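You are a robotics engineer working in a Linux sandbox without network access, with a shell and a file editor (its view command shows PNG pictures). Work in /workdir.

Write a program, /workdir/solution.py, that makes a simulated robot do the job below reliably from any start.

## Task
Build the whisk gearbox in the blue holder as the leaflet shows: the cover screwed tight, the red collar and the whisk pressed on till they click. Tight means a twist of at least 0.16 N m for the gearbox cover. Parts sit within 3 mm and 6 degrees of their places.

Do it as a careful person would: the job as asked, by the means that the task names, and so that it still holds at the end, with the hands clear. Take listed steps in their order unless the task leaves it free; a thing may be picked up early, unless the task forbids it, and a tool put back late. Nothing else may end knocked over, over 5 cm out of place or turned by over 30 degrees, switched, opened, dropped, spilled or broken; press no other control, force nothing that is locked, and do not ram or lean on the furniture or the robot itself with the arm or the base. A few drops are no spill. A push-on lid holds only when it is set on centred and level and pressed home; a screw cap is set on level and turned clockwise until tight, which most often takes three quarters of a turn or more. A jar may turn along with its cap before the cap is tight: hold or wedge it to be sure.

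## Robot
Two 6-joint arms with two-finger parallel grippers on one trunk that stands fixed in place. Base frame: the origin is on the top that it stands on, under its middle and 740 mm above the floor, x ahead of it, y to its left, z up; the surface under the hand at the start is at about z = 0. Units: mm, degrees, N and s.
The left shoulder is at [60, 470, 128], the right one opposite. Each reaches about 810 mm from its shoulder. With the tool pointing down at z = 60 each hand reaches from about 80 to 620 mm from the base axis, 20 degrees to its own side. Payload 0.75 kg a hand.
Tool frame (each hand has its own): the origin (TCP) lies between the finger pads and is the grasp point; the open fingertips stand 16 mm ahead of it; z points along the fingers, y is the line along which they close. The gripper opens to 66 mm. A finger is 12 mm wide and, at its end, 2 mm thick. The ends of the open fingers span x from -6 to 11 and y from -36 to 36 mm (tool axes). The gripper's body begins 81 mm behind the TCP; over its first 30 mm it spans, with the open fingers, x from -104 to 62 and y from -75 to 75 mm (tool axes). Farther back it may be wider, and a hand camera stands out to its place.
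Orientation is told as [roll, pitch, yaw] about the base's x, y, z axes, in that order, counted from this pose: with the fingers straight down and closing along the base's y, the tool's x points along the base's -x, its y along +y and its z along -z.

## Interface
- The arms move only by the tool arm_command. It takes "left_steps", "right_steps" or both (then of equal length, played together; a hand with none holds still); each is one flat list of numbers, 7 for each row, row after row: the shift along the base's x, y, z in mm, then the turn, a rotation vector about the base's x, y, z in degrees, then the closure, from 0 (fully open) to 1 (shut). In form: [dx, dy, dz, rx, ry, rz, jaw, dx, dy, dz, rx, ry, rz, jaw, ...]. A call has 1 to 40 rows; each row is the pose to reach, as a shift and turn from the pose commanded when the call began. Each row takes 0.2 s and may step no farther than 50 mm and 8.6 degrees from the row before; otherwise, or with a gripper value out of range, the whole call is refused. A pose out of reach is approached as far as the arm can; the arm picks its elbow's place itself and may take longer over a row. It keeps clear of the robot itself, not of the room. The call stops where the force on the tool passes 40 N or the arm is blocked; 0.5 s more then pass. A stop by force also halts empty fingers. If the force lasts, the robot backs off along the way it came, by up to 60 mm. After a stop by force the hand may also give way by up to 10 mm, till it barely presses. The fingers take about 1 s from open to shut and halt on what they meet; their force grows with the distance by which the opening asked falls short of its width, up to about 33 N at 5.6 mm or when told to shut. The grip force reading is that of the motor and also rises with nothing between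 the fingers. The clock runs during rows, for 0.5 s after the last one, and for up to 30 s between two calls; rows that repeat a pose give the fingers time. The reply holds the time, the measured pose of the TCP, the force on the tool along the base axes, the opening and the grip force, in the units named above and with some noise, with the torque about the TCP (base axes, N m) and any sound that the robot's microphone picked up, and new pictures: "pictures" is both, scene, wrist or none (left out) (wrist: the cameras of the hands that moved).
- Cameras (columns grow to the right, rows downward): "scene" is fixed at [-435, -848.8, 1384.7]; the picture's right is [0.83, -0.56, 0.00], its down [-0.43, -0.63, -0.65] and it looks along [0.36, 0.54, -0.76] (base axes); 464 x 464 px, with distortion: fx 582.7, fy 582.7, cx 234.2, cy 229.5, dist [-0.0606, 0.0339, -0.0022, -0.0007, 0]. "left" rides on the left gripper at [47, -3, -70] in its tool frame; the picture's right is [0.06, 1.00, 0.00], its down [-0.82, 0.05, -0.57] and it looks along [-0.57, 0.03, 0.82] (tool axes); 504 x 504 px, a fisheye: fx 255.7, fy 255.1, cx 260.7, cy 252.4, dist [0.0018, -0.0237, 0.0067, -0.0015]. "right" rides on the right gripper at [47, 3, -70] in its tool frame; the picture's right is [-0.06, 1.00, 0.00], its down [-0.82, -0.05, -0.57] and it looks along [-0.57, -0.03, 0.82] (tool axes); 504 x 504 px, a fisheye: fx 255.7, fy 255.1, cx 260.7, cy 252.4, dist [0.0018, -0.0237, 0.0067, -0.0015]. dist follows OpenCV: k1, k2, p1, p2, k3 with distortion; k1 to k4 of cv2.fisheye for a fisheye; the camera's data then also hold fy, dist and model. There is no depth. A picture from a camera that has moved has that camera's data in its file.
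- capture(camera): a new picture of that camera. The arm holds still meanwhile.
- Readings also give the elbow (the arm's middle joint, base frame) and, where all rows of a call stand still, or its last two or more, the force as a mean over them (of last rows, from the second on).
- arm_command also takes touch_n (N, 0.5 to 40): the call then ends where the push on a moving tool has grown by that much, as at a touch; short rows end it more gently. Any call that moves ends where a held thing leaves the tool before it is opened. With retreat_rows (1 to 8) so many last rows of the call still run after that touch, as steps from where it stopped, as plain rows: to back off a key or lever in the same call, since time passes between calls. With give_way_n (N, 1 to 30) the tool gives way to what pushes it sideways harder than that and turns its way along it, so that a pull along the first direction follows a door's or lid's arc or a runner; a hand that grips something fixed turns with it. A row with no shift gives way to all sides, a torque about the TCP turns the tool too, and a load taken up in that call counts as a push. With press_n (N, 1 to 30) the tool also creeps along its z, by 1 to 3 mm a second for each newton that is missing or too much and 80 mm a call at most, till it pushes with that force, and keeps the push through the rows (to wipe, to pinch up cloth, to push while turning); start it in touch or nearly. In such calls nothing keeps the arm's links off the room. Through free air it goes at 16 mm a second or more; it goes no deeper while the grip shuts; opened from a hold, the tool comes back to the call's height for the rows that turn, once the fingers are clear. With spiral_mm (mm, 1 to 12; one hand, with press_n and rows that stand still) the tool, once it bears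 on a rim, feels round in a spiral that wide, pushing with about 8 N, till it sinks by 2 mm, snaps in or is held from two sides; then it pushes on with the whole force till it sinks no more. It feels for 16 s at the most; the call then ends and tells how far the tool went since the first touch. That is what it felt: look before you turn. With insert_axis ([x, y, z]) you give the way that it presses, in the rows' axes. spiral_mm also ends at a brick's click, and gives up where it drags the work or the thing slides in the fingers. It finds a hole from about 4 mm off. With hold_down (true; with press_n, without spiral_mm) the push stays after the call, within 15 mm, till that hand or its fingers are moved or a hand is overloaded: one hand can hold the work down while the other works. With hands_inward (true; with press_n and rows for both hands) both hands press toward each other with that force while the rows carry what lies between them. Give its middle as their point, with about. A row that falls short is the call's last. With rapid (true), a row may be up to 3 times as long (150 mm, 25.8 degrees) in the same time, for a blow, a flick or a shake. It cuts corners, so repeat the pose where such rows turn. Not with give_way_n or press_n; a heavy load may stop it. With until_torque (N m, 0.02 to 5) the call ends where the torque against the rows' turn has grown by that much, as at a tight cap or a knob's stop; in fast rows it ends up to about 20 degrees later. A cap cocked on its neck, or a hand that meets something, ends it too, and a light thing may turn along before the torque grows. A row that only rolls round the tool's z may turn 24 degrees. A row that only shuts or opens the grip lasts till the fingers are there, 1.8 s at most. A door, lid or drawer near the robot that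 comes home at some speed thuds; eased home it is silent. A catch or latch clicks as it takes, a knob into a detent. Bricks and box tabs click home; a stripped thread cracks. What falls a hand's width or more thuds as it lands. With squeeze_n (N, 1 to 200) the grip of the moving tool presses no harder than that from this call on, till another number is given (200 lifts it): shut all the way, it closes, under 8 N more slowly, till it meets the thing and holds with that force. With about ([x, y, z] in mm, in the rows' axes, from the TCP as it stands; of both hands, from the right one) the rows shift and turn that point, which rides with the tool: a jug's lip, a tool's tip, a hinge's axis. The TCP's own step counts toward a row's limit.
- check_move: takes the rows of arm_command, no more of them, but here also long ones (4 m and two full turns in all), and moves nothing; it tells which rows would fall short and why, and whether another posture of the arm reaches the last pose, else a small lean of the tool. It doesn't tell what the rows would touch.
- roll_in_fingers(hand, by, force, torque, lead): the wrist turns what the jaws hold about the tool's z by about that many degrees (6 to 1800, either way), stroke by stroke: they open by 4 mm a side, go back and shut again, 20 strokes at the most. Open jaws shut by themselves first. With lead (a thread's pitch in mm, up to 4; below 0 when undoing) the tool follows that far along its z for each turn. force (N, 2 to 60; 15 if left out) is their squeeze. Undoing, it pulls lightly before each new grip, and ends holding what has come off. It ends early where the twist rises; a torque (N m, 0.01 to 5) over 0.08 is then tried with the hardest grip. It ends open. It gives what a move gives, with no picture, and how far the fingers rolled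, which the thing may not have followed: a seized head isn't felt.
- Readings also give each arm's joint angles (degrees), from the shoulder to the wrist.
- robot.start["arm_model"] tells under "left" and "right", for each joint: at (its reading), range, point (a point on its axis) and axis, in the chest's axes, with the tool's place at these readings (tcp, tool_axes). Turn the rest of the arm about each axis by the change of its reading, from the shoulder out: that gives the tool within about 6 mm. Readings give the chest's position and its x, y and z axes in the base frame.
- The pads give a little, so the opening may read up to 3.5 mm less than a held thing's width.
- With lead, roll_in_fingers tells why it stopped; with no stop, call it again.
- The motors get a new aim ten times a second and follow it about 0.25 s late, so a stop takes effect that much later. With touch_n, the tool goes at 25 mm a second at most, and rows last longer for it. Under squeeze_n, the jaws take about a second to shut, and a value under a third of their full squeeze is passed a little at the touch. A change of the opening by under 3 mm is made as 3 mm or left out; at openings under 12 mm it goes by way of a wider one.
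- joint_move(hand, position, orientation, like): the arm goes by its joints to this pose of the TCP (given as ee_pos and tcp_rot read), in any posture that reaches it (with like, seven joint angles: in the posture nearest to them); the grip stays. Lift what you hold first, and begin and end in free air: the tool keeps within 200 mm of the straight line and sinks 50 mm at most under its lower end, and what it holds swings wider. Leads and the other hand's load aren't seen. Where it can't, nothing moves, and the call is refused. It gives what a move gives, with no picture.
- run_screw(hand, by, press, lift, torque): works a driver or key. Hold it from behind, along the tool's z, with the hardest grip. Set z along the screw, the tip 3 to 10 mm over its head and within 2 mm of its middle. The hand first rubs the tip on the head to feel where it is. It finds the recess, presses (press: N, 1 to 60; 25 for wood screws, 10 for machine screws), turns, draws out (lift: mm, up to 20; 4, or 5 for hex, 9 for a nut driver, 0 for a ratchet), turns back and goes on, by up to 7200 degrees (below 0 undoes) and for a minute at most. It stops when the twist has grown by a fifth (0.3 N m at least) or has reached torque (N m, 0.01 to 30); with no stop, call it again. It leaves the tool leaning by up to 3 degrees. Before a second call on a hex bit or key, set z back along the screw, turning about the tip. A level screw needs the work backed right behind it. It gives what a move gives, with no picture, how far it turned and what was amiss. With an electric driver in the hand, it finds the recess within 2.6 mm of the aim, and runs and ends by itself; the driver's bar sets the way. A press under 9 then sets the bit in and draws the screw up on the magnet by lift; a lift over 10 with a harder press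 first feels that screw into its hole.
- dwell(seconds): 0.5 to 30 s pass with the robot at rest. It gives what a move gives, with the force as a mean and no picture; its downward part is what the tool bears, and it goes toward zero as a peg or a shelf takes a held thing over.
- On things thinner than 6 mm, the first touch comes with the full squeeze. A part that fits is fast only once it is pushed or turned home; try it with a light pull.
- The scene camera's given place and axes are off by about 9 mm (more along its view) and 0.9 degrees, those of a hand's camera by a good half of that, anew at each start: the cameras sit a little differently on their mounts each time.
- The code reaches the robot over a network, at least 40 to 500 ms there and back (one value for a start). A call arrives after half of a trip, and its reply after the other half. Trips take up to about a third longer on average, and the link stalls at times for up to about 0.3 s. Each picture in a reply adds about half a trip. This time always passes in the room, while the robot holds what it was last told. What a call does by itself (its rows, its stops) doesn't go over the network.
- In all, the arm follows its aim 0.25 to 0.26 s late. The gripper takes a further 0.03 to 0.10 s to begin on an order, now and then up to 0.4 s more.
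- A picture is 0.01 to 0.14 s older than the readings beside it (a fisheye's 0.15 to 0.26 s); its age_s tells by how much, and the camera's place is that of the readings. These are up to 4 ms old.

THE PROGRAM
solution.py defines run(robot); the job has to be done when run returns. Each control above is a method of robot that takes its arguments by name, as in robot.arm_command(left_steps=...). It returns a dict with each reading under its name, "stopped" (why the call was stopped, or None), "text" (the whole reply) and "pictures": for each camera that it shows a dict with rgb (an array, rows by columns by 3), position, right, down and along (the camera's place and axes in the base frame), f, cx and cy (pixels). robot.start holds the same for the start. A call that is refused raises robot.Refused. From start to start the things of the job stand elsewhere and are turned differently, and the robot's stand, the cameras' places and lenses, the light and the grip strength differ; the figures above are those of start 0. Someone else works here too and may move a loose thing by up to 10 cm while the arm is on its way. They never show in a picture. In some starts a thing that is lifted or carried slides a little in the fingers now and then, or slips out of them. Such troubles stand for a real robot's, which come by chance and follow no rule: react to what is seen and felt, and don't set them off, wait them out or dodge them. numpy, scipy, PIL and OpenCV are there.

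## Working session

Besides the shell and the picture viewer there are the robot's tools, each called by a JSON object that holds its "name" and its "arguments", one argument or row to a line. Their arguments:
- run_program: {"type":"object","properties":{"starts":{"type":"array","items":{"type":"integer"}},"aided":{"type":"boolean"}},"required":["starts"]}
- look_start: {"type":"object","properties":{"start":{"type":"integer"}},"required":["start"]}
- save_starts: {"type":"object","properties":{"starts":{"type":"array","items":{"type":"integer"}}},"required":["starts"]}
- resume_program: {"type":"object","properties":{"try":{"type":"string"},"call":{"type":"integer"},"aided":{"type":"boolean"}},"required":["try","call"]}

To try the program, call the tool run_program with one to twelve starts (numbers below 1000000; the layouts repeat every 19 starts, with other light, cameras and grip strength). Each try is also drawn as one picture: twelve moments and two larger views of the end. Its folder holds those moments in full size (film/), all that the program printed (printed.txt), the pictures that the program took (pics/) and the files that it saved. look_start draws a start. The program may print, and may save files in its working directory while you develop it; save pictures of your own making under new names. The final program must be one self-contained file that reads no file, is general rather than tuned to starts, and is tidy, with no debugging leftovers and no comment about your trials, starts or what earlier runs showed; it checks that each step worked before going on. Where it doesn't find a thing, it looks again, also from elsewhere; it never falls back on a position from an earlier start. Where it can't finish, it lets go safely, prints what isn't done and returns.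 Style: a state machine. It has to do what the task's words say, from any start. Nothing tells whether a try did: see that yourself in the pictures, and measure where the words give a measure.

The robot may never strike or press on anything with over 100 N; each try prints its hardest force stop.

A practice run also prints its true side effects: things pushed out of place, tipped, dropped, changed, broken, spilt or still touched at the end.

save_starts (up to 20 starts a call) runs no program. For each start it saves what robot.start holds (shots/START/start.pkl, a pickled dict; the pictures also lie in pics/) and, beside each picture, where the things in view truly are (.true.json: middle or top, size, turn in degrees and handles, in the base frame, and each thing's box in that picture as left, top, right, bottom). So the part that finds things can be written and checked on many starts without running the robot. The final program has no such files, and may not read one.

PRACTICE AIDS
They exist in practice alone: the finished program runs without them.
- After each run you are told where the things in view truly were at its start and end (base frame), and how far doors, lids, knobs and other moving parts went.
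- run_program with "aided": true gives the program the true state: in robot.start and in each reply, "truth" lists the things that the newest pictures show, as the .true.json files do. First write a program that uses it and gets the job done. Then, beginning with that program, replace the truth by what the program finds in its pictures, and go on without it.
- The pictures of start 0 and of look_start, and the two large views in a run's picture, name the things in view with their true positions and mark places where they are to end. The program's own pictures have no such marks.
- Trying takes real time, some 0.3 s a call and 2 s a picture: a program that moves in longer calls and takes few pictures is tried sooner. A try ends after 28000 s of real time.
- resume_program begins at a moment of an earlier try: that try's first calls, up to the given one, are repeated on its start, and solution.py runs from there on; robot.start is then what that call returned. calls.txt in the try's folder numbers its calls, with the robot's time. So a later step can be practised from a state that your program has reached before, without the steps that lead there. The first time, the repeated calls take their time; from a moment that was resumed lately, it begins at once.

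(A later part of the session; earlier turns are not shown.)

```bash
cd /workdir; cat src/30_calibration.py src/40_arm.py
```

```text
# ---------------------------------------------------------------- fixtures and calibration

class Fixture:
    """A thing that stays in its place and whose edges show where a camera is.

    looks: how it looks from above, as boxes (kind of colour, half x, half y), each painted over the last.
    """

    def __init__(self, belief, half, top, colour, looks):
        self.belief, self.half, self.top, self.looks = belief, np.array(half), top, looks
        self.rim = Edges.rectangle(*half, top, colour, 20, 7)
        self.slot = belief.allot([100.0, 100.0, 100.0])
        self.known = False

    @property
    def pose(self):
        x, y, yaw = self.belief.mean[self.slot]
        return Pose([x, y, 0], turn(yaw * Z))

    def put(self, pose):
        self.belief.reset(self.slot, [*pose.p[:2], heading(pose.R[:, 0])], [40.0, 40.0, 10.0])
        self.known = True

    def covers(self, points, margin=0.0):
        return self.known & (np.abs(self.pose.inverse()(points)[..., :2]) < self.half + margin).all(-1)


class Box(Fixture):
    """A tray, or the block for the whisk; floor is the height at which things lie on it."""

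    def __init__(self, belief, half, top, floor, colour, looks):
        super().__init__(belief, half, top, colour, looks)
        self.floor, self.colour = floor, colour

    def coarse(self, view):
        """The view in which to seek the edges from afar: only what stands out from the bench shows."""
        return view.showing(-60 * greenness(view.smooth)[..., None] * self.colour / (self.colour @ self.colour))

    def edges(self, eye):
        rim = self.rim.placed(self.pose)
        return rim[(rim.wall_seen(eye) < 0) & (length(rim.points - eye) < 460)]

    def obstacles(self):
        if self.floor == self.top:
            return [Obstacle(self.pose, self.top, self.half)]
        return [Obstacle(self.pose + self.pose.R[:, axis] * side * (self.half[axis] - 3), self.top,
                         np.where(np.arange(2) == axis, 4, self.half)) for axis in (0, 1) for side in (1, -1)]


class Holder(Fixture):
    """The blue block on its plate, with the gear base; built holds the radius and top of what stands on that."""

    PLATE, PLATE_TOP = np.array([37.5, 61.45]), 6.0
    DRUM_RADIUS, DRUM_TOP = 25.65, 36.0
    PINS = 12.6 * towards([0, 120, 240])
    SCREWS = np.array([[x, y, 6.0] for x in (-27, 27) for y in (-54, 54)])

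    def __init__(self, belief):
        looks = [('bare', 66, 52), (None, 50, 70), ('blue', 33, 41), (None, 32, 32), ('dark', 15, 15)]
        super().__init__(belief, (38.1, 45.95), 20.0, BLUE, looks)
        self.floor = self.top
        plate = Edges.rectangle(*self.PLATE, self.PLATE_TOP, RED + BRIGHT, 16, 3)
        self.plate = plate[np.abs(plate.points[:, 1]) > self.half[1] + 3]
        drum = Edges.circle(self.DRUM_RADIUS, self.DRUM_TOP, -BLUE - BRIGHT)
        self.drum = drum[np.abs(wrap(heading(drum.points), 120)) > 22]
        self.built = []

    def obstacles(self):
        return [Obstacle(self.pose, self.top, self.half), Obstacle(self.pose, self.PLATE_TOP, self.PLATE),
                Obstacle(self.pose, 27, radius=30), Obstacle(self.pose, self.DRUM_TOP, radius=self.DRUM_RADIUS),
                *(Obstacle(Pose(self.pose(pin)), 46, radius=2) for pin in self.PINS)]

    def coarse(self, view):
        """The view in which to seek the edges from afar: light and shade are taken out."""
        return view.showing(100 * tint(view.smooth))

    def edges(self, eye):
        eye = self.pose.inverse()(eye)
        plate = self.plate[self.plate.wall_seen(eye) < 0.15]
        past_block = plate.points + (eye - plate.points) * (self.top - self.PLATE_TOP) / (eye[2] - self.PLATE_TOP)
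        plate = plate[np.abs(past_block[:, 1]) > self.half[1] + 2]
        edges = Edges.join(self.rim[self.rim.wall_seen(eye) < 0.01], plate)
        edges = edges[~behind_cylinder(edges.points, eye, np.zeros(3), 30.5, 27.0)]
        edges = edges[~behind_cylinder(edges.points, eye, np.zeros(3), self.DRUM_RADIUS + 1.5, self.DRUM_TOP + 3)]
        edges = Edges.join(edges, self.drum[self.drum.wall_seen(eye) < -0.15])
        for radius, top in self.built:
            edges = edges[~behind_cylinder(edges.points, eye, np.zeros(3), radius + 1.5, top)]
        return edges.placed(self.pose)


class Belief:
    """A Gaussian estimate of the arms' errors, the cameras' mounts and the fixtures' places."""

    def __init__(self):
        self.mean, self.spread = np.zeros(0), np.zeros((0, 0))

    def allot(self, deviations):
        slot = slice(len(self.mean), len(self.mean) + len(deviations))
        self.mean = np.pad(self.mean, (0, len(deviations)))
        self.spread = np.pad(self.spread, (0, len(deviations)))
        self.reset(slot, 0.0, deviations)
        return slot

    def reset(self, slot, mean, deviations):
        self.fade(slot, 0.0, deviations)
        self.mean[slot] = mean

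    def saved(self):
        return self.mean.copy(), self.spread.copy()

    def restore(self, saved):
        self.mean, self.spread = saved[0].copy(), saved[1].copy()

    def loosen(self, slot, deviations):
        self.spread[slot, slot] += np.diag(np.square(deviations))

    def fade(self, slot, kept, deviations):
        """Lets these values drift back towards zero, keeping a share of what was known."""
        self.mean[slot] *= kept
        self.spread[slot, :] *= kept
        self.spread[:, slot] *= kept
        self.spread[slot, slot] += np.diag(np.square(deviations)) * (1 - kept ** 2)

    def update(self, measure, reaches):
        """Takes in one picture; measure(reach) gives slopes, distances and weights at the present mean."""
        start, knowledge = self.mean.copy(), np.linalg.inv(self.spread)
        for reach in reaches:
            slope, distance, weight = measure(reach)
            total = knowledge + slope.T @ (slope * weight[:, None])
            self.mean += np.linalg.solve(total, slope.T @ (weight * distance) - knowledge @ (self.mean - start))
        self.spread = np.linalg.inv(total)


class Eye:
    """An arm's hand camera, and what its pictures have told about that arm's errors."""

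    WANDER = np.array([0.08, 0.2, 0.2, 0.25, 0.25, 0.2])

    def __init__(self, belief, chain, picture, tool):
        self.belief, self.chain = belief, chain
        self.offset = belief.allot([2.5] * 6)
        self.wander = belief.allot(self.WANDER)
        self.mount = belief.allot([6.0] * 3 + [0.5] * 3)
        axes = np.array([picture['right'], picture['down'], picture['along']]).T
        self.told_mount = tool.inverse() @ Pose(picture['position'], turn(turn_vector(axes)))
        self.gains = white_balance(picture['rgb'])
        self.last_joints = np.zeros(6)

    def memory(self, joints):
        """The share of the error seen in the last picture that still holds at these joint angles."""
        return np.exp(-length(joints - self.last_joints) / 60)

    def bias(self, joints):
        """True joint angles less read ones."""
        return self.belief.mean[self.offset] + self.memory(joints) * self.belief.mean[self.wander]

    def in_tool(self):
        return self.told_mount.moved(self.belief.mean[self.mount])

    def fit_fingers(self, picture, opening):
        """Finds the camera's place on the hand from the outline of the empty fingers."""
        view, outline = View(picture, self.in_tool(), self.gains), []
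        for side in (1, -1):
            corners = ((FINGER_OUTLINE + opening / 2 * Y) * [1, side, 1])
            for start, end, count in zip(corners, corners[1:], (14, 5, 20)):
                ends = (start, end)[::side]
                outline.append(Edges.line(*ends, -BRIGHT, count, 0.1 * length(end - start)))
        outline = Edges.join(*outline)

        def measure(reach):
            view.pose = self.in_tool()
            distance, slope, found = view.match(outline, reach, 15)
            slopes = np.zeros((len(outline), len(self.belief.mean)))
            slopes[:, self.mount] = -np.hstack([slope, np.cross(outline.points - view.pose.p, slope) * RAD])
            return slopes, distance, edge_weights(distance, found, reach)

        self.belief.update(measure, (25, 20, 15, 10, 6, 4, 3, 2, 2))

    def place(self, view):
        """Gives the view the pose that is now believed."""
        view.tool = self.chain.forward(view.joints + self.bias(view.joints))
        view.pose = view.tool @ self.in_tool()

    def view(self, picture, joints, opening):
        view = View(picture, self.in_tool(), self.gains)
        finger = np.vstack([FINGER_OUTLINE, FINGER_ROOT]) + opening / 2 * Y
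        finger = np.linspace(finger, np.roll(finger, 1, 0), 5).reshape(-1, 3)
        for side in (1, -1):
            view.cover(finger * [1, side, 1])
        view.eye, view.joints, view.matched = self, joints, {}
        self.place(view)
        return view

    def learn(self, view, fixtures, hints, load):
        """Fits the fixtures in a view, leaving out those that do not fit.

        hints: roughly the pixels of some fixtures' rims; load: points in the tool frame that hide them.
        """
        self.belief.fade(self.wander, 0.95 * self.memory(view.joints), self.WANDER)
        self.last_joints = view.joints
        fixtures, before, free = list(fixtures), self.belief.saved(), view.clear.copy()
        if load is not None:
            view.cover(view.tool(load))
        coarse = {fixture: fixture.coarse(view) for fixture in fixtures}

        def measure(reach):
            tool, points, axes = self.chain.links(view.joints + self.bias(view.joints))
            view.pose = tool @ self.in_tool()
            by_joint = np.vstack([np.cross(axes, view.pose.p - points).T * RAD, axes.T])
            rows, view.matched = [(np.zeros((0, len(self.belief.mean))), np.zeros(0), np.zeros(0))], {}
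            for fixture in fixtures:
                edges = view.visible(fixture.edges(view.pose.p))
                if reach > 15 and fixture in hints:
                    edges = fixture.rim.placed(fixture.pose)
                    pixels, across, slope = view.crossing(edges)
                    distance, found = dot(hints[fixture] - pixels, across), np.ones(len(edges), bool)
                elif reach <= 15 and len(edges) >= 12:
                    coarse[fixture].pose = view.pose
                    distance, slope, found = (coarse[fixture] if reach > 3 else view).match(edges, reach)
                else:
                    continue
                by_camera = -np.hstack([slope, np.cross(edges.points - view.pose.p, slope) * RAD])
                slopes = np.zeros((len(edges), len(self.belief.mean)))
                slopes[:, self.offset] = slopes[:, self.wander] = by_camera @ by_joint
                slopes[:, self.mount] = by_camera @ np.kron(np.eye(2), tool.R)
                slopes[:, fixture.slot] = np.c_[slope[:, :2], np.cross(edges.points - fixture.pose.p, slope)[:, 2] * RAD]
                rows.append((slopes, distance, edge_weights(distance, found, reach)))
                view.matched[fixture] = (found & (np.abs(distance) < 1)).mean(), len(edges)
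            return tuple(np.concatenate(column) for column in zip(*rows))

        while True:
            self.belief.update(measure, (40, 30, 20, 15, 10, 6, 4, 3, 2, 2)[0 if hints else 4:])
            worst = min(view.matched, key=view.matched.get, default=None)
            if worst is None or view.matched[worst][0] > 0.6:
                break
            fixtures.remove(worst)
            self.belief.restore(before)
        view.clear = free
        self.place(view)
# ---------------------------------------------------------------- arms

FINGERTIP = np.array([4.1, 0.0, 15.6])
FULL_OPENING = 66.0


class Trouble(Exception):
    """A step did not work out; it may be tried again."""


class OutOfReach(Trouble):
    """No arm can get to a place."""


def finger_outline(opening, sides=(0, 1)):
    """Points on the fingers' inner (0) and outer (1) sides, in the tool frame."""
    z = np.r_[np.arange(16, -20, -4), np.arange(-24, -81, -8)]
    levels = [-81, -45, -15, 0, 16]
    rear, front, thickness = (np.interp(z, levels, sizes) for sizes in
                              ([-30, -23, -12.5, -7, -1], [30, 21, 15, 12, 9.3], [42, 33, 16, 9, 2.5]))
    return np.vstack([np.stack([x, finger * (opening / 2 + side * thickness), z], 1)
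                      for finger in (1, -1) for x in (rear, (rear + front) / 2, front) for side in sides])


def hand_outline(opening):
    """Points on the fingers, the gripper's body, the camera and the wrist, in the tool frame."""
    body = np.stack(np.meshgrid(np.linspace(-104, 62, 9), np.linspace(-75, 75, 8), [-81, -125]), -1).reshape(-1, 3)
    camera = [[x, y, -60] for x in (42, 66) for y in (-20, 0, 20)]
    wrist = [Edges.circle(50, z, ANY, 10).points for z in (-160, -200, -240)]
    return np.vstack([finger_outline(min(opening, FULL_OPENING)), body, camera, *wrist])


class Arm:
    """Moves one hand to true poses, allowing for the arm's errors and its joints' friction."""

    MOST_ROWS, MOST_INWARD_SWING, CRUISE = 40, 75.0, 85.0
    DEGREES_PER_NM = np.array([0.15, 0.15, 0.15, 0.3, 0.2, 0.5])

    def __init__(self, robot, side, bench):
        self.robot, self.side, self.bench = robot, side, bench
        self.chain = Chain(robot.start, side)
        self.sign = np.sign(self.chain.shoulder[1])
        self.home = Pose([240, 300 * self.sign, 200], tool_axes(-20 * self.sign))
        self.asked_opening = FULL_OPENING
        self.load = None
        self.read(robot.start)
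        self.aims = self.idle_aims()
        self.eye = Eye(bench.belief, self.chain, self.picture, self.chain.forward(self.joints))
        self.eye.fit_fingers(self.picture, self.opening)

    def read(self, reply):
        self.reply, self.picture = reply, (reply.get('pictures') or {}).get(self.side)
        told = Pose(self.reading('ee_pos'), tool_axes(*self.reading('tcp_rot')[::-1]))
        rounded = self.reading('joint angles')[Chain.JOINTS]
        exact = self.chain.solve(told, rounded)
        self.joints = exact if exact is not None and np.abs(exact - rounded).max() < 0.5 else rounded
        self.opening = float(self.reading('opening'))
        self.bench.clicked |= 'snap' in str(reply.get('heard'))

    def reading(self, name):
        return np.array(self.reply[f'{self.side}_{name}'], float)

    @property
    def true_joints(self):
        return self.joints + self.eye.bias(self.joints)

    @property
    def tool(self):
        return self.chain.forward(self.true_joints)

    def give(self, pose):
        """How far each joint's aim lies from it to bear the weight, and how far it must lead to overcome friction."""
        reach = length((pose.p - self.chain.shoulder)[:2])
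        return (np.array([0, -0.0019 * reach, 0, 0, 0, 0]),
                np.array([0.12, max(0.25, 0.0026 * reach - 0.4), 0.37, 0.16, 0.22, 0.14]))

    def idle_aims(self):
        return self.joints + self.give(self.chain.forward(self.joints))[0]

    def line(self, goal, pace, start=None):
        """Poses along the straight way to the goal, at most pace mm apart."""
        start = start or self.tool
        gap = start.gap(goal)
        count = int(np.ceil(max(length(gap[:3]) / pace, length(gap[3:]) / 5, 1)))
        return [start.moved(gap * k / count) for k in range(1, count + 1)]

    def bend(self, joints):
        """How far each joint's aim must lead for the fingertips to push down with one newton."""
        tool, points, axes = self.chain.links(joints)
        return self.DEGREES_PER_NM * dot(axes, np.cross(tool(FINGERTIP) - points, -Z)) / 1000

    def rows(self, poses, push=0.0):
        """The rows that take the tool through these poses, with the joints' aims and their readings in the last.

        push: the downward force that builds up on the way.
        """
        joints, true, origin, rows = self.joints, self.true_joints, self.chain.forward(self.aims), []
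        lead = self.aims - joints - self.give(origin)[0]
        for pose, force in zip(poses, np.minimum(np.linspace(0, 1.4 * push, len(poses)), push)):
            true = self.chain.solve(pose, true)
            if true is None:
                raise Trouble('a place is out of reach')
            following = true - self.eye.bias(true - self.eye.bias(joints))
            sag, play = self.give(pose)
            sag = sag + force * self.bend(true)
            lead = np.clip(np.clip(lead, -play, play) + 12 * (following - joints), -play, play)
            joints = following
            row = np.r_[origin.gap(self.chain.forward(joints + sag + lead)), 1 - self.asked_opening / FULL_OPENING]
            if rows and length(row[3:6] - rows[-1][3:6]) > 180:
                row[3:6] -= 360 * unit(row[3:6])
            rows.append(row)
        count = int(max(length(rows[0][:3]) / 45, length(rows[0][3:6]) / 8)) + 1
        easing = [np.r_[rows[0][:6] * k / count, rows[0][6]] for k in range(1, count)]
        return np.array(easing + rows), joints + sag + lead, joints

    def steps(self, rows):
        return {f'{self.side}_steps': [float(value) for value in np.ravel(rows)]}

    def follow(self, poses, look=False, rest=1, contact=False, push=0.0, **options):
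        """Plays the poses, one a row; with contact, the hand may end pressed against something."""
        rows, aims, expected = self.rows(poses + poses[-1:] * (rest + look), push)
        if len(rows) > self.MOST_ROWS and len(poses) > 1:
            self.follow(poses[:len(poses) // 2], False, 0, contact, push, **options)
            if not self.reply['stopped']:
                self.follow(poses[len(poses) // 2:], look, rest, contact, push, **options)
            return
        self.read(self.robot.arm_command(**self.steps(rows), pictures='wrist' if look else 'none', **options))
        error, stopped = self.joints - expected, self.reply['stopped']
        self.aims = aims if contact else aims + 0.4 * error / max(1.0, np.abs(error).max())
        if not stopped and ('out of reach' in self.reply['text'] or (np.abs(error).max() > 5 and not contact)):
            stopped = 'the arm falls short'
        if stopped:
            self.aims = self.idle_aims()
            if 'left the tool' in stopped and self.load is None and not contact:
                self.move(poses[-1], 5, look=look)
            elif 'until_torque' not in options or 'torque' not in stopped:
                raise Trouble(stopped)

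    def move(self, goal, pace=30.0, **options):
        self.follow(self.line(goal, pace), **options)

    def settle(self, goal, tolerance, pace=4.0):
        """Moves to the goal and corrects till it is within the tolerance along the tool's axes."""
        for count in range(7):
            self.move(goal, pace)
            miss = np.abs((goal.p - self.tool.p) @ goal.R)
            if (miss < np.multiply(tolerance, 1 + 0.1 * count)).all():
                return
            if count and miss.max() > 6:
                break
        raise Trouble('something is in the way of the hand')

    def stand(self, look=False, **options):
        """A call whose rows stand still."""
        row = [0, 0, 0, 0, 0, 0, 1 - self.asked_opening / FULL_OPENING]
        self.read(self.robot.arm_command(**self.steps([row] * 3), pictures='wrist' if look else 'none', **options))

    def set_opening(self, opening, squeeze=200, look=False):
        """Works the fingers while the hand stands still."""
        self.asked_opening = min(opening, FULL_OPENING)
        self.stand(look, squeeze_n=squeeze)

    def look(self, afresh=False):
        """The hand camera's view from where the arm stands; afresh, the fixtures are sought all over it."""
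        picture, self.picture = self.picture or self.robot.capture(camera=self.side)['pictures'][self.side], None
        view = self.eye.view(picture, self.joints, self.opening)
        self.bench.learn(view, afresh, self.load)
        return view

    def awkwardness(self, pose, rise=0.0, twist=0.0):
        """How ill the pose, and one as much higher as rise, suit the arm; twist is the wrist's roll wished for."""
        joints = self.chain.reach(pose + rise * Z)
        low = self.chain.reach(pose) if rise and joints is not None else joints
        if low is None:
            return np.inf
        swing = joints[0] - self.eye.bias(joints)[0] - self.MOST_INWARD_SWING
        elbow, wrist = joints[2], min(joints[4], low[4])
        if swing > 0 or elbow < 18 or wrist < 15 or abs(joints[3] - low[3]) > 90:
            return np.inf
        strains = [(45 - elbow) / 10, (35 - wrist) / 8, (joints[4] - 104) / 6, swing + 2, abs(joints[5] - twist) / 70]
        return np.square(np.maximum(strains, 0)).sum()

    def route(self, goal, obstacles):
        """Poses that go up, across as low as is safe, and down to the goal."""
        start, best, least = self.tool, None, np.inf
        outline = hand_outline(max(self.opening, self.asked_opening))
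        outline = outline if self.load is None else np.vstack([outline, self.load])
        for detour in ([], [self.home]):
            for height in np.arange(min(start.p[2], goal.p[2]), 300, 15):
                up, *others = (pose.at_height(max(height, pose.p[2])) for pose in (start, *detour, goal))
                joints = [self.chain.solve(up, self.true_joints)] + [self.chain.reach(pose) for pose in others]
                if any(angles is None for angles in joints) or height / 2 > least:
                    break
                joints[0] = np.clip(joints[0], *(self.chain.limits + self.eye.bias(joints[0])[:, None] + [4, -4]).T)
                up = self.chain.forward(joints[0])
                across = [pose for ends in zip(joints, joints[1:]) for pose in self.chain.sweep(*ends, 30)]
                points = np.array([pose(outline) for pose in [up] + across])
                room = obstacles.clearances(points)
                low = max(0.0, self.CRUISE - points[..., 2].min(1).max()) * (length((goal.p - start.p)[:2]) > 60)
                cost = np.square(np.maximum(0, 25 - room)).sum() + height / 2 + 2 * low + 100 * len(detour)
                if room.min() > 2 and cost < least:
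                    best, least = self.line(up, 15) + across + self.line(goal, 15, across[-1]), cost
        return best

    def can_follow(self, poses):
        """Whether the robot expects to get through these poses."""
        rows = self.rows(poses)[0]
        rows = rows[::-(len(rows) // self.MOST_ROWS + 1)][::-1]
        return 'fall short' not in self.robot.check_move(**self.steps(rows))['text']

    def travel(self, goal, obstacles, onward=(), **options):
        """Goes to the goal if there is a way there and on through the onward poses; tells whether it did."""
        poses = self.route(goal, obstacles)
        if poses is None or not self.can_follow(poses + list(onward)):
            return False
        self.follow(poses, **options)
        return True
```

```bash
cd /workdir; cat src/45_map.py src/50_parts.py src/55_kit.py
```

```text
# ---------------------------------------------------------------- the bench from above

def ramp(values, low, high):
    return np.clip((values - low) / (high - low), 0, 1)


class Map:
    """Views laid onto a level plane; each cell comes from the view that shows it best."""

    def __init__(self, views, height, cell):
        self.cell, self.grain = cell, None
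        self.points = np.stack(np.meshgrid(np.arange(-120, 600, cell), np.arange(-560, 560, cell), [height],
                                           indexing='ij'), -1)[:, :, 0]
        self.rgb, self.sharpness = np.zeros(self.points.shape, np.float32), np.zeros(self.points.shape[:2])
        for view in views:
            pixels = view.project(self.points)
            sharpness = view.is_clear(pixels) * (view.pose.p[2] - height) / length(self.points - view.pose.p) ** 2
            better = sharpness > np.maximum(self.sharpness, 1 / 1400)
            self.rgb[better], self.sharpness[better] = view.colours(pixels)[better], sharpness[better]
        self.seen = (self.sharpness > 0).astype(np.float32)
        shade, bare = tint(self.rgb), ramp(greenness(self.rgb), 0.15, 0.6)
        blue = ramp(shade[..., 2] - shade[..., 0], 0.25, 0.45) * (1 - bare)
        self.kinds = {'bare': bare, 'taken': 1 - bare, 'blue': blue, 'dark': ramp(self.rgb.max(-1), 135, 105),
                      'pale': ramp(self.rgb.min(-1), 80, 120) * (1 - bare - blue)}

    def offsets(self, half):
        """The offsets of the cells in a square about its middle."""
        steps = np.arange(-(half // self.cell), half // self.cell + 1) * self.cell
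        return np.stack(np.meshgrid(steps, steps, [0.0], indexing='ij'), -1)[:, :, 0]

    def mean(self, image, region, least=0.8):
        """The image's mean over the region about each cell; the unseen counts as 0 where less than least is seen."""
        kernel = (region / region.sum()).astype(np.float32)
        total, seen = (cv2.filter2D((layer * self.seen).astype(np.float32), -1, kernel, borderType=cv2.BORDER_CONSTANT)
                       for layer in (image, 1.0))
        return total / np.maximum(seen, least)

    def along(self, edges):
        """How much of these edges shows, either way round, about each cell."""
        if self.grain is None:
            self.grain = grain(self.rgb) * cv2.erode(self.seen, np.ones((5, 5)))[..., None]
        cells = np.round(edges.points[:, :2] / self.cell).astype(int)
        half = np.abs(cells).max()
        kernel = np.zeros((2 * half + 1, 2 * half + 1, 3), np.float32)
        np.add.at(kernel, tuple((cells + half).T), grain_weights(edges.tangents[:, :2]) / len(edges))
        return sum(cv2.filter2D(self.grain[..., k], -1, kernel[..., k], borderType=cv2.BORDER_CONSTANT) for k in range(3))

    def peaks(self, score, count, apart):
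        """The cells with the highest scores, each at least so far from a higher one."""
        score, cells = score.copy(), []
        for _ in range(count):
            cells.append(np.unravel_index(score.argmax(), score.shape))
            cv2.circle(score, tuple(map(int, cells[-1][::-1])), int(apart / self.cell), -1, -1)
        return [self.points[cell] for cell in cells]

    def match(self, looks, yaws, least=0.8):
        """Where something that looks like this stands, and how well it agrees."""
        offsets, scores = self.offsets(1.2 * max(length(box[1:3]) for box in looks)), []
        for yaw in yaws:
            local, painted = offsets @ turn(yaw * Z), np.full(offsets.shape[:2], -1)
            for index, (_, half_x, half_y, *shift) in enumerate(looks):
                painted[(np.abs(local[..., 0] - sum(shift)) < half_x) & (np.abs(local[..., 1]) < half_y)] = index
            shares = [self.mean(self.kinds[box[0]], painted == index, least) for index, box in enumerate(looks) if box[0]]
            scores.append(np.prod(np.maximum(shares, 0), 0) ** (1 / len(shares)))
        turned, row, column = np.unravel_index(np.argmax(scores), np.shape(scores))
        return Pose(self.points[row, column], turn(yaws[turned] * Z)).at_height(0), scores[turned][row, column]
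# ---------------------------------------------------------------- parts

def silhouette(eye, centre, radius, low, high, colour, count=12):
    """The two sides of an upright cylinder, as seen from the eye."""
    spread = np.arccos(min(1.0, radius / length((eye - centre)[:2]))) / RAD
    feet = {side: centre + radius * towards(heading(eye - centre) + side * spread) for side in (1, -1)}
    return Edges.join(*(Edges.line(*(foot + np.outer([low, high][::side], Z)), colour, count, 1) for side, foot in feet.items()))


def pin_outlines(eye, pins):
    """The outlines of the deck's pins, as seen from the eye."""
    outlines = []
    for pin in pins:
        foot, cap = Edges.circle(1.9, 16, ANY, 12, pin), Edges.circle(1.7, 25, ANY, 12, pin)
        outlines += [foot[foot.wall_seen(eye) > 0], cap[cap.wall_seen(eye) < 0.1]]
        outlines += [silhouette(eye, pin, 1.9, 15.5, 25, ANY, 6)] if length((eye - pin)[:2]) > 15 else []
    return Edges.join(*outlines)


def by_pins(view, pose, span):
    """The deck's pose, turned by up to span degrees so that its x points to a pin."""
    eye, angles = pose.inverse()(view.pose.p), np.arange(-span, span, 1.0)
    scores = [view.contrast(pin_outlines(eye, Holder.PINS @ turn(angle * Z).T).placed(pose), np.zeros((1, 3)))[0] for angle in angles]
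    return spun(pose, angles[np.convolve(scores, np.hanning(9), 'same').argmax()])


class Shape:
    """A round part that stands with its foot at z = 0.

    drums: radius and top of its stacked cylinders; face: inner and outer radius, height and shade of its main face;
    rings: circles that show all round; rims: circles that show only where the wall below them is hidden;
    feet: the same, where the wall above them shows; rough: circles too ragged to measure by;
    walls: radius, bottom, top and colour of sides that show against the bench; pins: where pins stand on it;
    gauge: how much its size in one view is to be trusted for its distance, from 0 to 1.
    """

    def __init__(self, drums, face, rings=(), rims=(), feet=(), rough=(), walls=(), pins=(), blur=0.6, gauge=0.0):
        self.drums, self.face, self.walls, self.pins, self.blur, self.gauge = drums, face, walls, pins, blur, gauge
        self.rings, self.rims, self.feet, self.rough = ([Edges.circle(*circle) for circle in group]
                                                        for group in (rings, rims, feet, rough))
        self.radius, self.height = max(radius for radius, _ in drums), drums[-1][1]

    def groups(self, pose, eye, rough):
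        """The edges that show from the eye, feature by feature."""
        eye = pose.inverse()(eye)
        groups = self.rings + [rim[rim.wall_seen(eye) < 0.03] for rim in self.rims]
        groups += [foot[foot.wall_seen(eye) > 0.03] for foot in self.feet] + (self.rough if rough else [])
        groups += [pin_outlines(eye, self.pins)] if len(self.pins) else []
        for radius, low, high, colour in self.walls:
            groups += [silhouette(eye, np.zeros(3), radius, low, high, colour)] * bool(length(eye[:2]) > 2 * radius)
        for radius, top in self.drums:
            groups = [edges[(length(edges.points[:, :2]) < radius + 0.5)
                            | ~behind_cylinder(edges.points, eye, np.zeros(3), radius + 1, top)] for edges in groups]
        return [edges.placed(pose) for edges in groups if len(edges)]

    def hull(self, pose):
        feet = [0.0] + [top for _, top in self.drums]
        return pose(np.vstack([Edges.circle(radius + 1, z, ANY, 16).points
                               for (radius, top), foot in zip(self.drums, feet) for z in (foot, top)]))

    def obstacles(self, pose):
        return [Obstacle(pose, pose.p[2] + top, radius=radius) for radius, top in self.drums]

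    def resting(self, place, direction, heights):
        """The pose in which it rests at the place; heights gives what lies below."""
        return Pose(place, turn(direction * Z)).at_height(heights(place))

    def likeness(self, rgb):
        """How like the main face these colours are, from 0 to 1."""
        red, green, blue = np.moveaxis(np.log(rgb + 8), -1, 0)
        shade = np.array(self.face[3])
        spread = 0.13 + 0.3 * length(shade[:2])
        return np.exp(-0.5 * (((red - green - shade[0]) ** 2 + (blue - green - shade[1]) ** 2) / spread ** 2
                              + ((green - shade[2]) / 0.45) ** 2))

    def candidates(self, views, heights, obstacles):
        """Poses in which the part may stand, going by its main face alone."""
        inner, outer, height, _ = self.face
        above = Map(views, height + 3, 1.5 if outer < 20 else 2.5)
        radius = length(above.offsets(outer))
        score = above.mean(self.likeness(above.rgb), (radius >= inner) & (radius <= outer - 0.6))
        score *= above.along(Edges.circle(outer, 0, ANY))
        poses = [self.resting(place, 0, heights) for place in above.peaks(score, 24, outer)]
        return [pose for pose in poses if obstacles.clearances(self.hull(pose + 4 * Z)).min() > -4.5][:8]

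    def colouring(self, view, pose):
        """How well the main face's colour shows at this pose, from 0 to 1."""
        inner, outer, height, _ = self.face
        pixels = view.project(pose(Edges.circle((inner + outer) / 2, height, ANY, 24).points))
        return np.sort(self.likeness(view.colours(pixels[None])[0]) * view.is_clear(pixels))[8:].mean()

    def presence(self, view, pose):
        """How well the part's edges and colour show at this pose, from 0 to 1."""
        shares = [view.contrast(edges, np.zeros((1, 3)))[0] for edges in self.groups(pose, view.pose.p, True)]
        return float(np.sqrt(self.colouring(view, pose)) * np.prod(np.maximum(shares, 0.02)) ** (1 / len(shares)))

    def boldest(self, view, pose):
        """How well the best of its long edges shows at this pose, from 0 to 1."""
        groups = [edges for edges in self.groups(pose, view.pose.p, True) if len(edges) > 15]
        return max((view.contrast(edges, np.zeros((1, 3)))[0] for edges in groups), default=0.0)

    def refit(self, view, pose, heights, span):
        """The pose within about span of this one in which the part rests in the view."""
        return self.locate(view, pose, (span, span, 0.1))[0]

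    def sized(self, view, pose):
        """The pose at the distance that the part's size tells, and the share of its edges that fit there."""
        for _ in range(3):
            pose, fit = self.locate(view, pose, (1, 1, 3), pose)
        return pose, fit

    def gauged(self, view, pose):
        """The pose moved towards the distance that the part's size tells; a large difference is trusted more."""
        shift = self.sized(view, pose)[0].p - pose.p if self.gauge else np.zeros(3)
        distance = min(length(shift), 12)
        return pose + unit(shift) * (self.gauge * distance + 0.5 * max(0, distance - 3))

    def locate(self, view, pose, spans, frame=None):
        """Finds the part near the pose; gives its pose and the share of its edges that fit.

        spans: how far it may be shifted along the frame's axes and, if there are six, turned about them.
        It is searched for along the first two, and then measured along all.
        """
        frame = frame or Pose(pose.p)
        grids = np.meshgrid(*(0.5 * np.arange(-int(2 * span), int(2 * span) + 1) for span in spans[:2]))
        offsets = np.stack([grid.ravel() for grid in grids], 1) @ frame.R.T[:2]
        scores = sum(view.contrast(edges, offsets) for edges in self.groups(pose, view.pose.p, True))
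        offset = offsets[(scores - 1e-4 * length(offsets)).argmax()]
        pose, frame, view = pose + offset, frame + offset, view.blurred(self.blur)
        local, stiffness, change = frame.inverse() @ pose, np.diag(np.minimum(spans, 3.0) ** -2), np.zeros(6)
        for reach in (4, 3, 2, 2):
            edges = view.visible(Edges.join(*self.groups(pose, view.pose.p, False)))
            if len(edges) < 10:
                return pose, 0.0
            distance, slope, found = view.match(edges, reach, 4)
            slope = np.c_[slope @ frame.R, np.cross(edges.points - frame.p, slope) @ frame.R * RAD][:, :len(spans)]
            weight = edge_weights(distance, found, reach)
            change[:len(spans)] += np.linalg.solve(stiffness + slope.T @ (slope * weight[:, None]),
                                                   slope.T @ (weight * distance) - stiffness @ change[:len(spans)])
            pose = frame @ Pose(change[:3], turn(change[3:])) @ local
        return pose, float((found & (np.abs(distance) < 0.8)).mean())


class Rod(Shape):
    """A slim round part that may lie on its side; its z runs from its tip.

    PROFILE: places along it and its radii there; BALANCE: the place where its weight acts;
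    SIDES: radius, start, end, colour and number of points of the stretches whose sides show;
    STEPS: radius, place, colour and number of points of their ends; SLACK: how far a rough fit may be off along it.
    """

    PROFILE = BALANCE = SIDES = STEPS = SLACK = None

    def radii(self, along):
        return np.interp(along, *self.PROFILE)

    def hull(self, pose):
        return pose(np.vstack([Edges.circle(radius + 1, z, ANY, 8).points for z, radius in self.PROFILE.T]))

    def obstacles(self, pose):
        along = np.arange(0, self.height - 3, 6.0)
        return [Obstacle(Pose(point), point[2] + radius, radius=radius + 1)
                for point, radius in zip(pose(np.outer(along, Z)), self.radii(along + 3))]

    def resting(self, place, direction, heights):
        """The pose in which it lies with its balance point over the place."""
        along = np.arange(0.5, self.height, 1.0)
        under = heights(place * (1 - Z) + np.outer(along - self.BALANCE, towards(direction))) + np.minimum(self.radii(along), 20.7)
        rises = np.arange(-14, 14.1, 0.25)
        balance = (under - np.outer(np.sin(rises * RAD), along - self.BALANCE)).max(1)
        axes = turn(direction * Z) @ turn((90 - rises[balance.argmin()]) * Y)
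        return Pose([place[0], place[1], balance.min()], axes) + -self.BALANCE * axes[:, 2]

    def groups(self, pose, eye, rough):
        eye = pose.inverse()(eye)
        groups = [silhouette(eye, np.zeros(3), *side) for side in self.SIDES]
        for radius, z, colour, count in self.STEPS:
            angles = heading(eye) + np.linspace(-55, 55, count)
            groups.append(Edges(radius * towards(angles) + z * Z, towards(angles + 90), colour))
        return [edges.placed(pose) for edges in groups]

    def climb(self, views, pose, heights, step):
        """The lying pose near this one in which it shows best."""
        def rate(guess):
            return sum(self.presence(view, self.resting(guess, guess[2], heights)) for view in views)

        best, swing = np.r_[pose(self.BALANCE * Z)[:2], heading(pose.R[:, 2])], 140 / self.height * Z
        score = rate(best)
        while step > 0.4:
            along, across = towards([best[2], best[2] + 90])
            ways = np.array([2 * along, across, swing - 0.8 * across, swing + 0.5 * across])
            guesses = best + step * np.vstack([ways, -ways])
            scores = [rate(guess) for guess in guesses]
            if max(scores) > score + 1e-3:
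                best, score = guesses[np.argmax(scores)], max(scores)
            else:
                step /= 2
        return self.resting(best, best[2], heights)

    def refit(self, view, pose, heights, span):
        if is_upright(pose):
            return self.locate(view, pose, (min(span, 6), min(span, 6), 0.5))[0]
        pose = self.climb([view], pose, heights, span / 4)
        frame = Pose(pose(0.3 * self.height * Z), pose.R @ turn(-90 * Y))
        return self.locate(view, pose, (self.SLACK, 2, 1, 0.01, 1, 2), frame)[0]


class FallenPinion(Rod):
    """The pinion on its side: a brass head on a steel shaft."""

    PROFILE, BALANCE, SLACK = np.array([[0, 9, 9, 18], [2.3, 2.3, 6.3, 6.3]]), 12.0, 2
    SIDES = ((2.2, 0, 8.5, ANY, 6), (6.3, 9, 18, RED, 6))
    STEPS = ((1.5, 0, ANY, 3), (6.0, 9, RED, 8), (6.0, 18, -RED, 8))

    def __init__(self):
        super().__init__([(2.5, 9), (6.3, 18)], (0, 5.7, 18, (0.15, -0.66, 4.9)), rings=[(6.2, 18, -BLUE)], blur=1.8, gauge=0.5)

    def is_head_on(self, pose, eye):
        """Whether the eye sees little else than the head's face."""
        return unit(eye - pose(self.height * Z)) @ pose.R[:, 2] > np.cos(42 * RAD)

    def groups(self, pose, eye, rough):
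        return (Shape if self.is_head_on(pose, eye) else Rod).groups(self, pose, eye, rough)

    def refit(self, view, pose, heights, span):
        if self.is_head_on(pose, view.pose.p):
            return self.gauged(view, self.locate(view, pose, (span, span, 0.1), pose)[0])
        return super().refit(view, pose, heights, span)

    def near(self, view, head, heights):
        """The pose in which its side shows best, with its head near the line of sight through this point."""
        sight = head - view.pose.p
        place = head + sight * (heights(head) + 6 - head[2]) / sight[2]
        guesses = [self.resting(place - 1.5 * towards(direction), direction, heights) for direction in range(0, 360, 15)]
        fits = (self.locate(view, guess, (4, 4, 0.1))[0] for guess in guesses)
        return max((fit for fit in fits if not self.is_head_on(fit, view.pose.p)), key=functools.partial(self.presence, view))

    def colouring(self, view, pose):
        if self.is_head_on(pose, view.pose.p):
            return super().colouring(view, pose)
        head, shaft = (view.colours(view.project(pose(np.outer(np.arange(*span), Z)))[None]) for span in ((11, 17), (1, 6)))
        return self.likeness(head).mean() * (1 - np.maximum(greenness(shaft), self.likeness(shaft)).mean())


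class Whisk(Rod):
    """The whisk, from the tip of the shank to the top of the balloon."""

    PROFILE = np.array([[0, 11, 11, 16, 16, 55, 55, 75, 95, 105, 114, 123, 131, 137, 139],
                        [2.4, 2.4, 5.0, 5.0, 6.85, 6.85, 4, 9.5, 17.5, 20.5, 21.5, 19.5, 14.5, 7, 1]])
    BALANCE, SLACK = 65.0, 18
    SIDES = ((2.4, 1, 11, ANY, 8), (5.0, 11, 16, ANY, 4), (6.85, 17, 48, ANY, 14))
    STEPS = ((1.9, 0, ANY, 5), (5.0, 11, ANY, 9), (6.4, 16, ANY, 11), (4.2, 55, ANY, 7))

    def __init__(self):
        super().__init__([(6.85, 55), (21.5, 139)], None)
        self.wires = self.meridians(np.arange(60, 136, 4.0), 36)
        self.star = self.meridians(np.array([131, 133, 135, 136.5, 137.5, 138.3]), 6)

    def meridians(self, along, apart):
        """Lines so many degrees apart that run along the balloon like its wires."""
        lines = np.array([self.radii(along)[:, None] * towards(angle) + along[:, None] * Z for angle in range(0, 360, apart)])
        return Edges(lines.reshape(-1, 3), unit(np.gradient(lines, axis=1)).reshape(-1, 3), ANY)

    def candidates(self, views, heights, obstacles):
        """Poses in which it may lie, going by the run of its wires."""
        above, directions = Map(views, 20, 2.0), np.arange(0, 360, 8)
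        above.seen *= [obstacles.distances(row * (1 - Z)).min(0) > 4 for row in above.points]
        wires = self.wires[self.wires.points[:, 0] > -1]
        scores = np.array([above.along(wires.placed(self.resting(np.zeros(3), direction, lambda points: 0)))
                           for direction in directions])
        poses = []
        for place in above.peaks(scores.max(0), 4, 25):
            direction = directions[scores[:, (above.points == place).all(-1)].argmax()]
            poses += [self.resting(place, direction, heights), self.resting(place + 80 * towards(direction), direction + 180, heights)]
        return poses

    def presence(self, view, pose):
        """How well the wires and the handle show at this pose, from 0 to 1."""
        wires, handle = (view.alignment(edges, np.zeros((1, 3)))[0]
                         for edges in (self.wires.placed(pose), Edges.join(*self.groups(pose, view.pose.p, True)[:3])))
        axis = view.project(pose(np.outer(np.arange(2, 55, 3), Z)))
        return 0.6 * wires + 0.4 * handle - 0.3 * greenness(view.colours(axis[None])).mean()

    def crown(self, view, pose):
        """How far the crossing of its wires lies beside where it would if it stood so; None if it does not show."""
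        offsets = np.array([[x, y, 0] for x in np.arange(-12, 12.1, 0.75) for y in np.arange(-12, 12.1, 0.75)])
        scores = view.alignment(self.star.placed(pose), offsets)
        return offsets[scores.argmax()] if scores.max() > 0.27 else None
LEANS = {lean: (lean / (10 if lean > 0 else 13)) ** 2 for lean in (0, 12, -12, 24, -24, 38, -38)}
RIGHTING_LEAN = -52


class Part:
    """What is known beforehand of one kind of part.

    shape: how it looks standing loose; fallen: how it looks on its side, if it can fall;
    seated: the features to measure it by in the build, if others go onto it;
    width, grip: where the fingertips take it, as its width there and the height above its foot;
    meet, seat, release: the height of its foot where it first meets the build, where it is home and where it is let go;
    leans: the angles between its axis and the fingers at which it can be held, each with its cost;
    depth: how far the fingertips pass the grip.
    """

    def __init__(self, name, shape, width, grip, meet, seat, release=None, leans=LEANS, depth=0, fallen=None, seated=None):
        self.name, self.shape, self.fallen, self.width, self.grip = name, shape, fallen, width, grip
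        self.meet, self.seat, self.release, self.leans, self.depth = meet, seat, release or seat, leans, depth
        self.seated = Shape(shape.drums, shape.face, **seated) if seated else shape

    def held(self, lean):
        """Its pose in the tool frame when it is held at this lean."""
        axes = tool_axes(0, -lean).T
        grip = max(self.grip, 2.5 + 5 * np.sin(abs(lean) * RAD))
        return Pose(FINGERTIP - self.depth * Z - grip * axes[:, 2], axes)


PINION = Part('brass pinion', Shape(
    [(2.5, 9), (6.3, 18)], (0, 5.7, 18, (0.2, -0.55, 5.1)),
    rings=[(6.03, 18, RED + BRIGHT)], blur=1.8, gauge=0.4), 12, 13, 36, 27, release=32,
    leans={**LEANS, -45: 30, RIGHTING_LEAN: 32, -68: 40, -90: 40, -112: 45, -130: 50}, fallen=FallenPinion())
WHITE_PLANET = Part('white planet gear', Shape(
    [(7.6, 9)], (2.8, 6.8, 9, (0, 0.03, 5.5)),
    rings=[(2.05, 9, -BRIGHT, 24)], rough=[(6.9, 9, BRIGHT + RED)]), 13, 2.5, 46, 36)
BELL = Part('yellow bell gear', Shape(
    [(22.5, 12), (6.3, 26)], (9, 22.5, 12, (0.1, -0.6, 5.35)),
    rims=[(22.5, 12, -BLUE, 72)]), 45, 5.5, 46, 36)
DECK = Part('pin deck', Shape(
    [(25.6, 16)], (9, 25.6, 16, (0, 0.04, 5.2)),
    rings=[(6.8, 16, -BRIGHT, 36)], rims=[(25.6, 16, ANY, 72)]), 51, 7, 52, 36,
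    seated=dict(rims=[(25.6, 16, ANY, 72)], pins=Holder.PINS))
BLACK_PLANET = Part('black planet gear', Shape(
    [(7.6, 9)], (2.8, 6.8, 9, (-0.08, 0.15, 4.25)),
    rims=[(6.9, 9, -BRIGHT)], feet=[(6.9, 0, -BRIGHT)], blur=1.8), 13, 2.5, 62, 52)
SPINDLE = Part('spindle gear', Shape(
    [(22.5, 12), (4.9, 40)], (9, 22.5, 12, (0, 0.04, 5.45)),
    rings=[(3.0, 40, -BRIGHT, 24)], rims=[(22.5, 12, ANY, 72)], walls=[(4.9, 14, 38, -BRIGHT)]), 45, 4.5, 62, 53,
    seated=dict(rings=[(21.95, 12, BRIGHT, 90)], feet=[(4.9, 12, -BRIGHT, 36)]))
BUSH = Part('brass bush', Shape(
    [(7.7, 9)], (5.2, 7.7, 9, (0.08, -0.38, 5.15)),
    rings=[(7.7, 9, -BLUE), (5.2, 9, BLUE, 32)]), 15, 2.5, 93, 65)
BEARING = Part('spindle bearing', Shape(
    [(11.7, 8)], (5.5, 11.2, 8, (-0.02, 0.05, 4.7)),
    rings=[(10.2, 8, -BRIGHT), (7.2, 8, BRIGHT, 36), (5.3, 8, -BRIGHT, 32)]), 23, 2.5, 93, 74)
COVER = Part('gearbox cover', Shape(
    [(28.5, 42), (23, 51), (15, 59), (10.5, 68)], (0, 28.5, 42, (0.02, 0.03, 4.1)),
    rings=[(5.2, 68, -3 * BRIGHT, 36)], rims=[(28.5, 42, -BRIGHT, 72)]), 57, 33, 52, 32)
COLLAR = Part('nose collar', Shape(
    [(15, 10.5)], (6.5, 14.6, 10.5, (0.95, 0.08, 4.5)),
    rings=[(5.8, 10.5, -RED, 36)], rims=[(14.8, 10.2, RED)], walls=[(15.1, 0, 8.5, RED)]), 29, 3, 94, 87,
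    seated=dict(rims=[(15, 10.2, RED)], walls=[(15.2, 0.5, 8.5, RED)]))
WHISK = Part('wire whisk', Whisk(), 13.5, 28, 93, 87, leans={46: 2.0, 54: 0.3, 62: 0.0, 70: 0.8, 78: 6.0, 90: 15.0}, depth=4.5)

# The leaflet's steps: each part, and its place in the holder's frame.
AXIS = np.zeros(3)
STEPS = [(PINION, AXIS), *((WHITE_PLANET, pin) for pin in Holder.PINS), (BELL, AXIS), (DECK, AXIS),
         *((BLACK_PLANET, pin) for pin in Holder.PINS), (SPINDLE, AXIS), (BUSH, AXIS), (BEARING, AXIS),
         (COVER, AXIS), (COLLAR, AXIS), (WHISK, AXIS)]
CARRIERS = {BLACK_PLANET: DECK, BUSH: SPINDLE, BEARING: SPINDLE, WHISK: COLLAR}
SLACKS = {COVER: 10, COLLAR: 4.5, WHISK: 4.5}
HOMES = {COVER: 26, COLLAR: 86, WHISK: 81}
PRESS_OPENINGS = {COLLAR: 17, WHISK: 12}
PRESS_LEANS = {**LEANS, 50: 25.0, -50: 20.0}
PARTS = list(dict.fromkeys(part for part, _ in STEPS))
```

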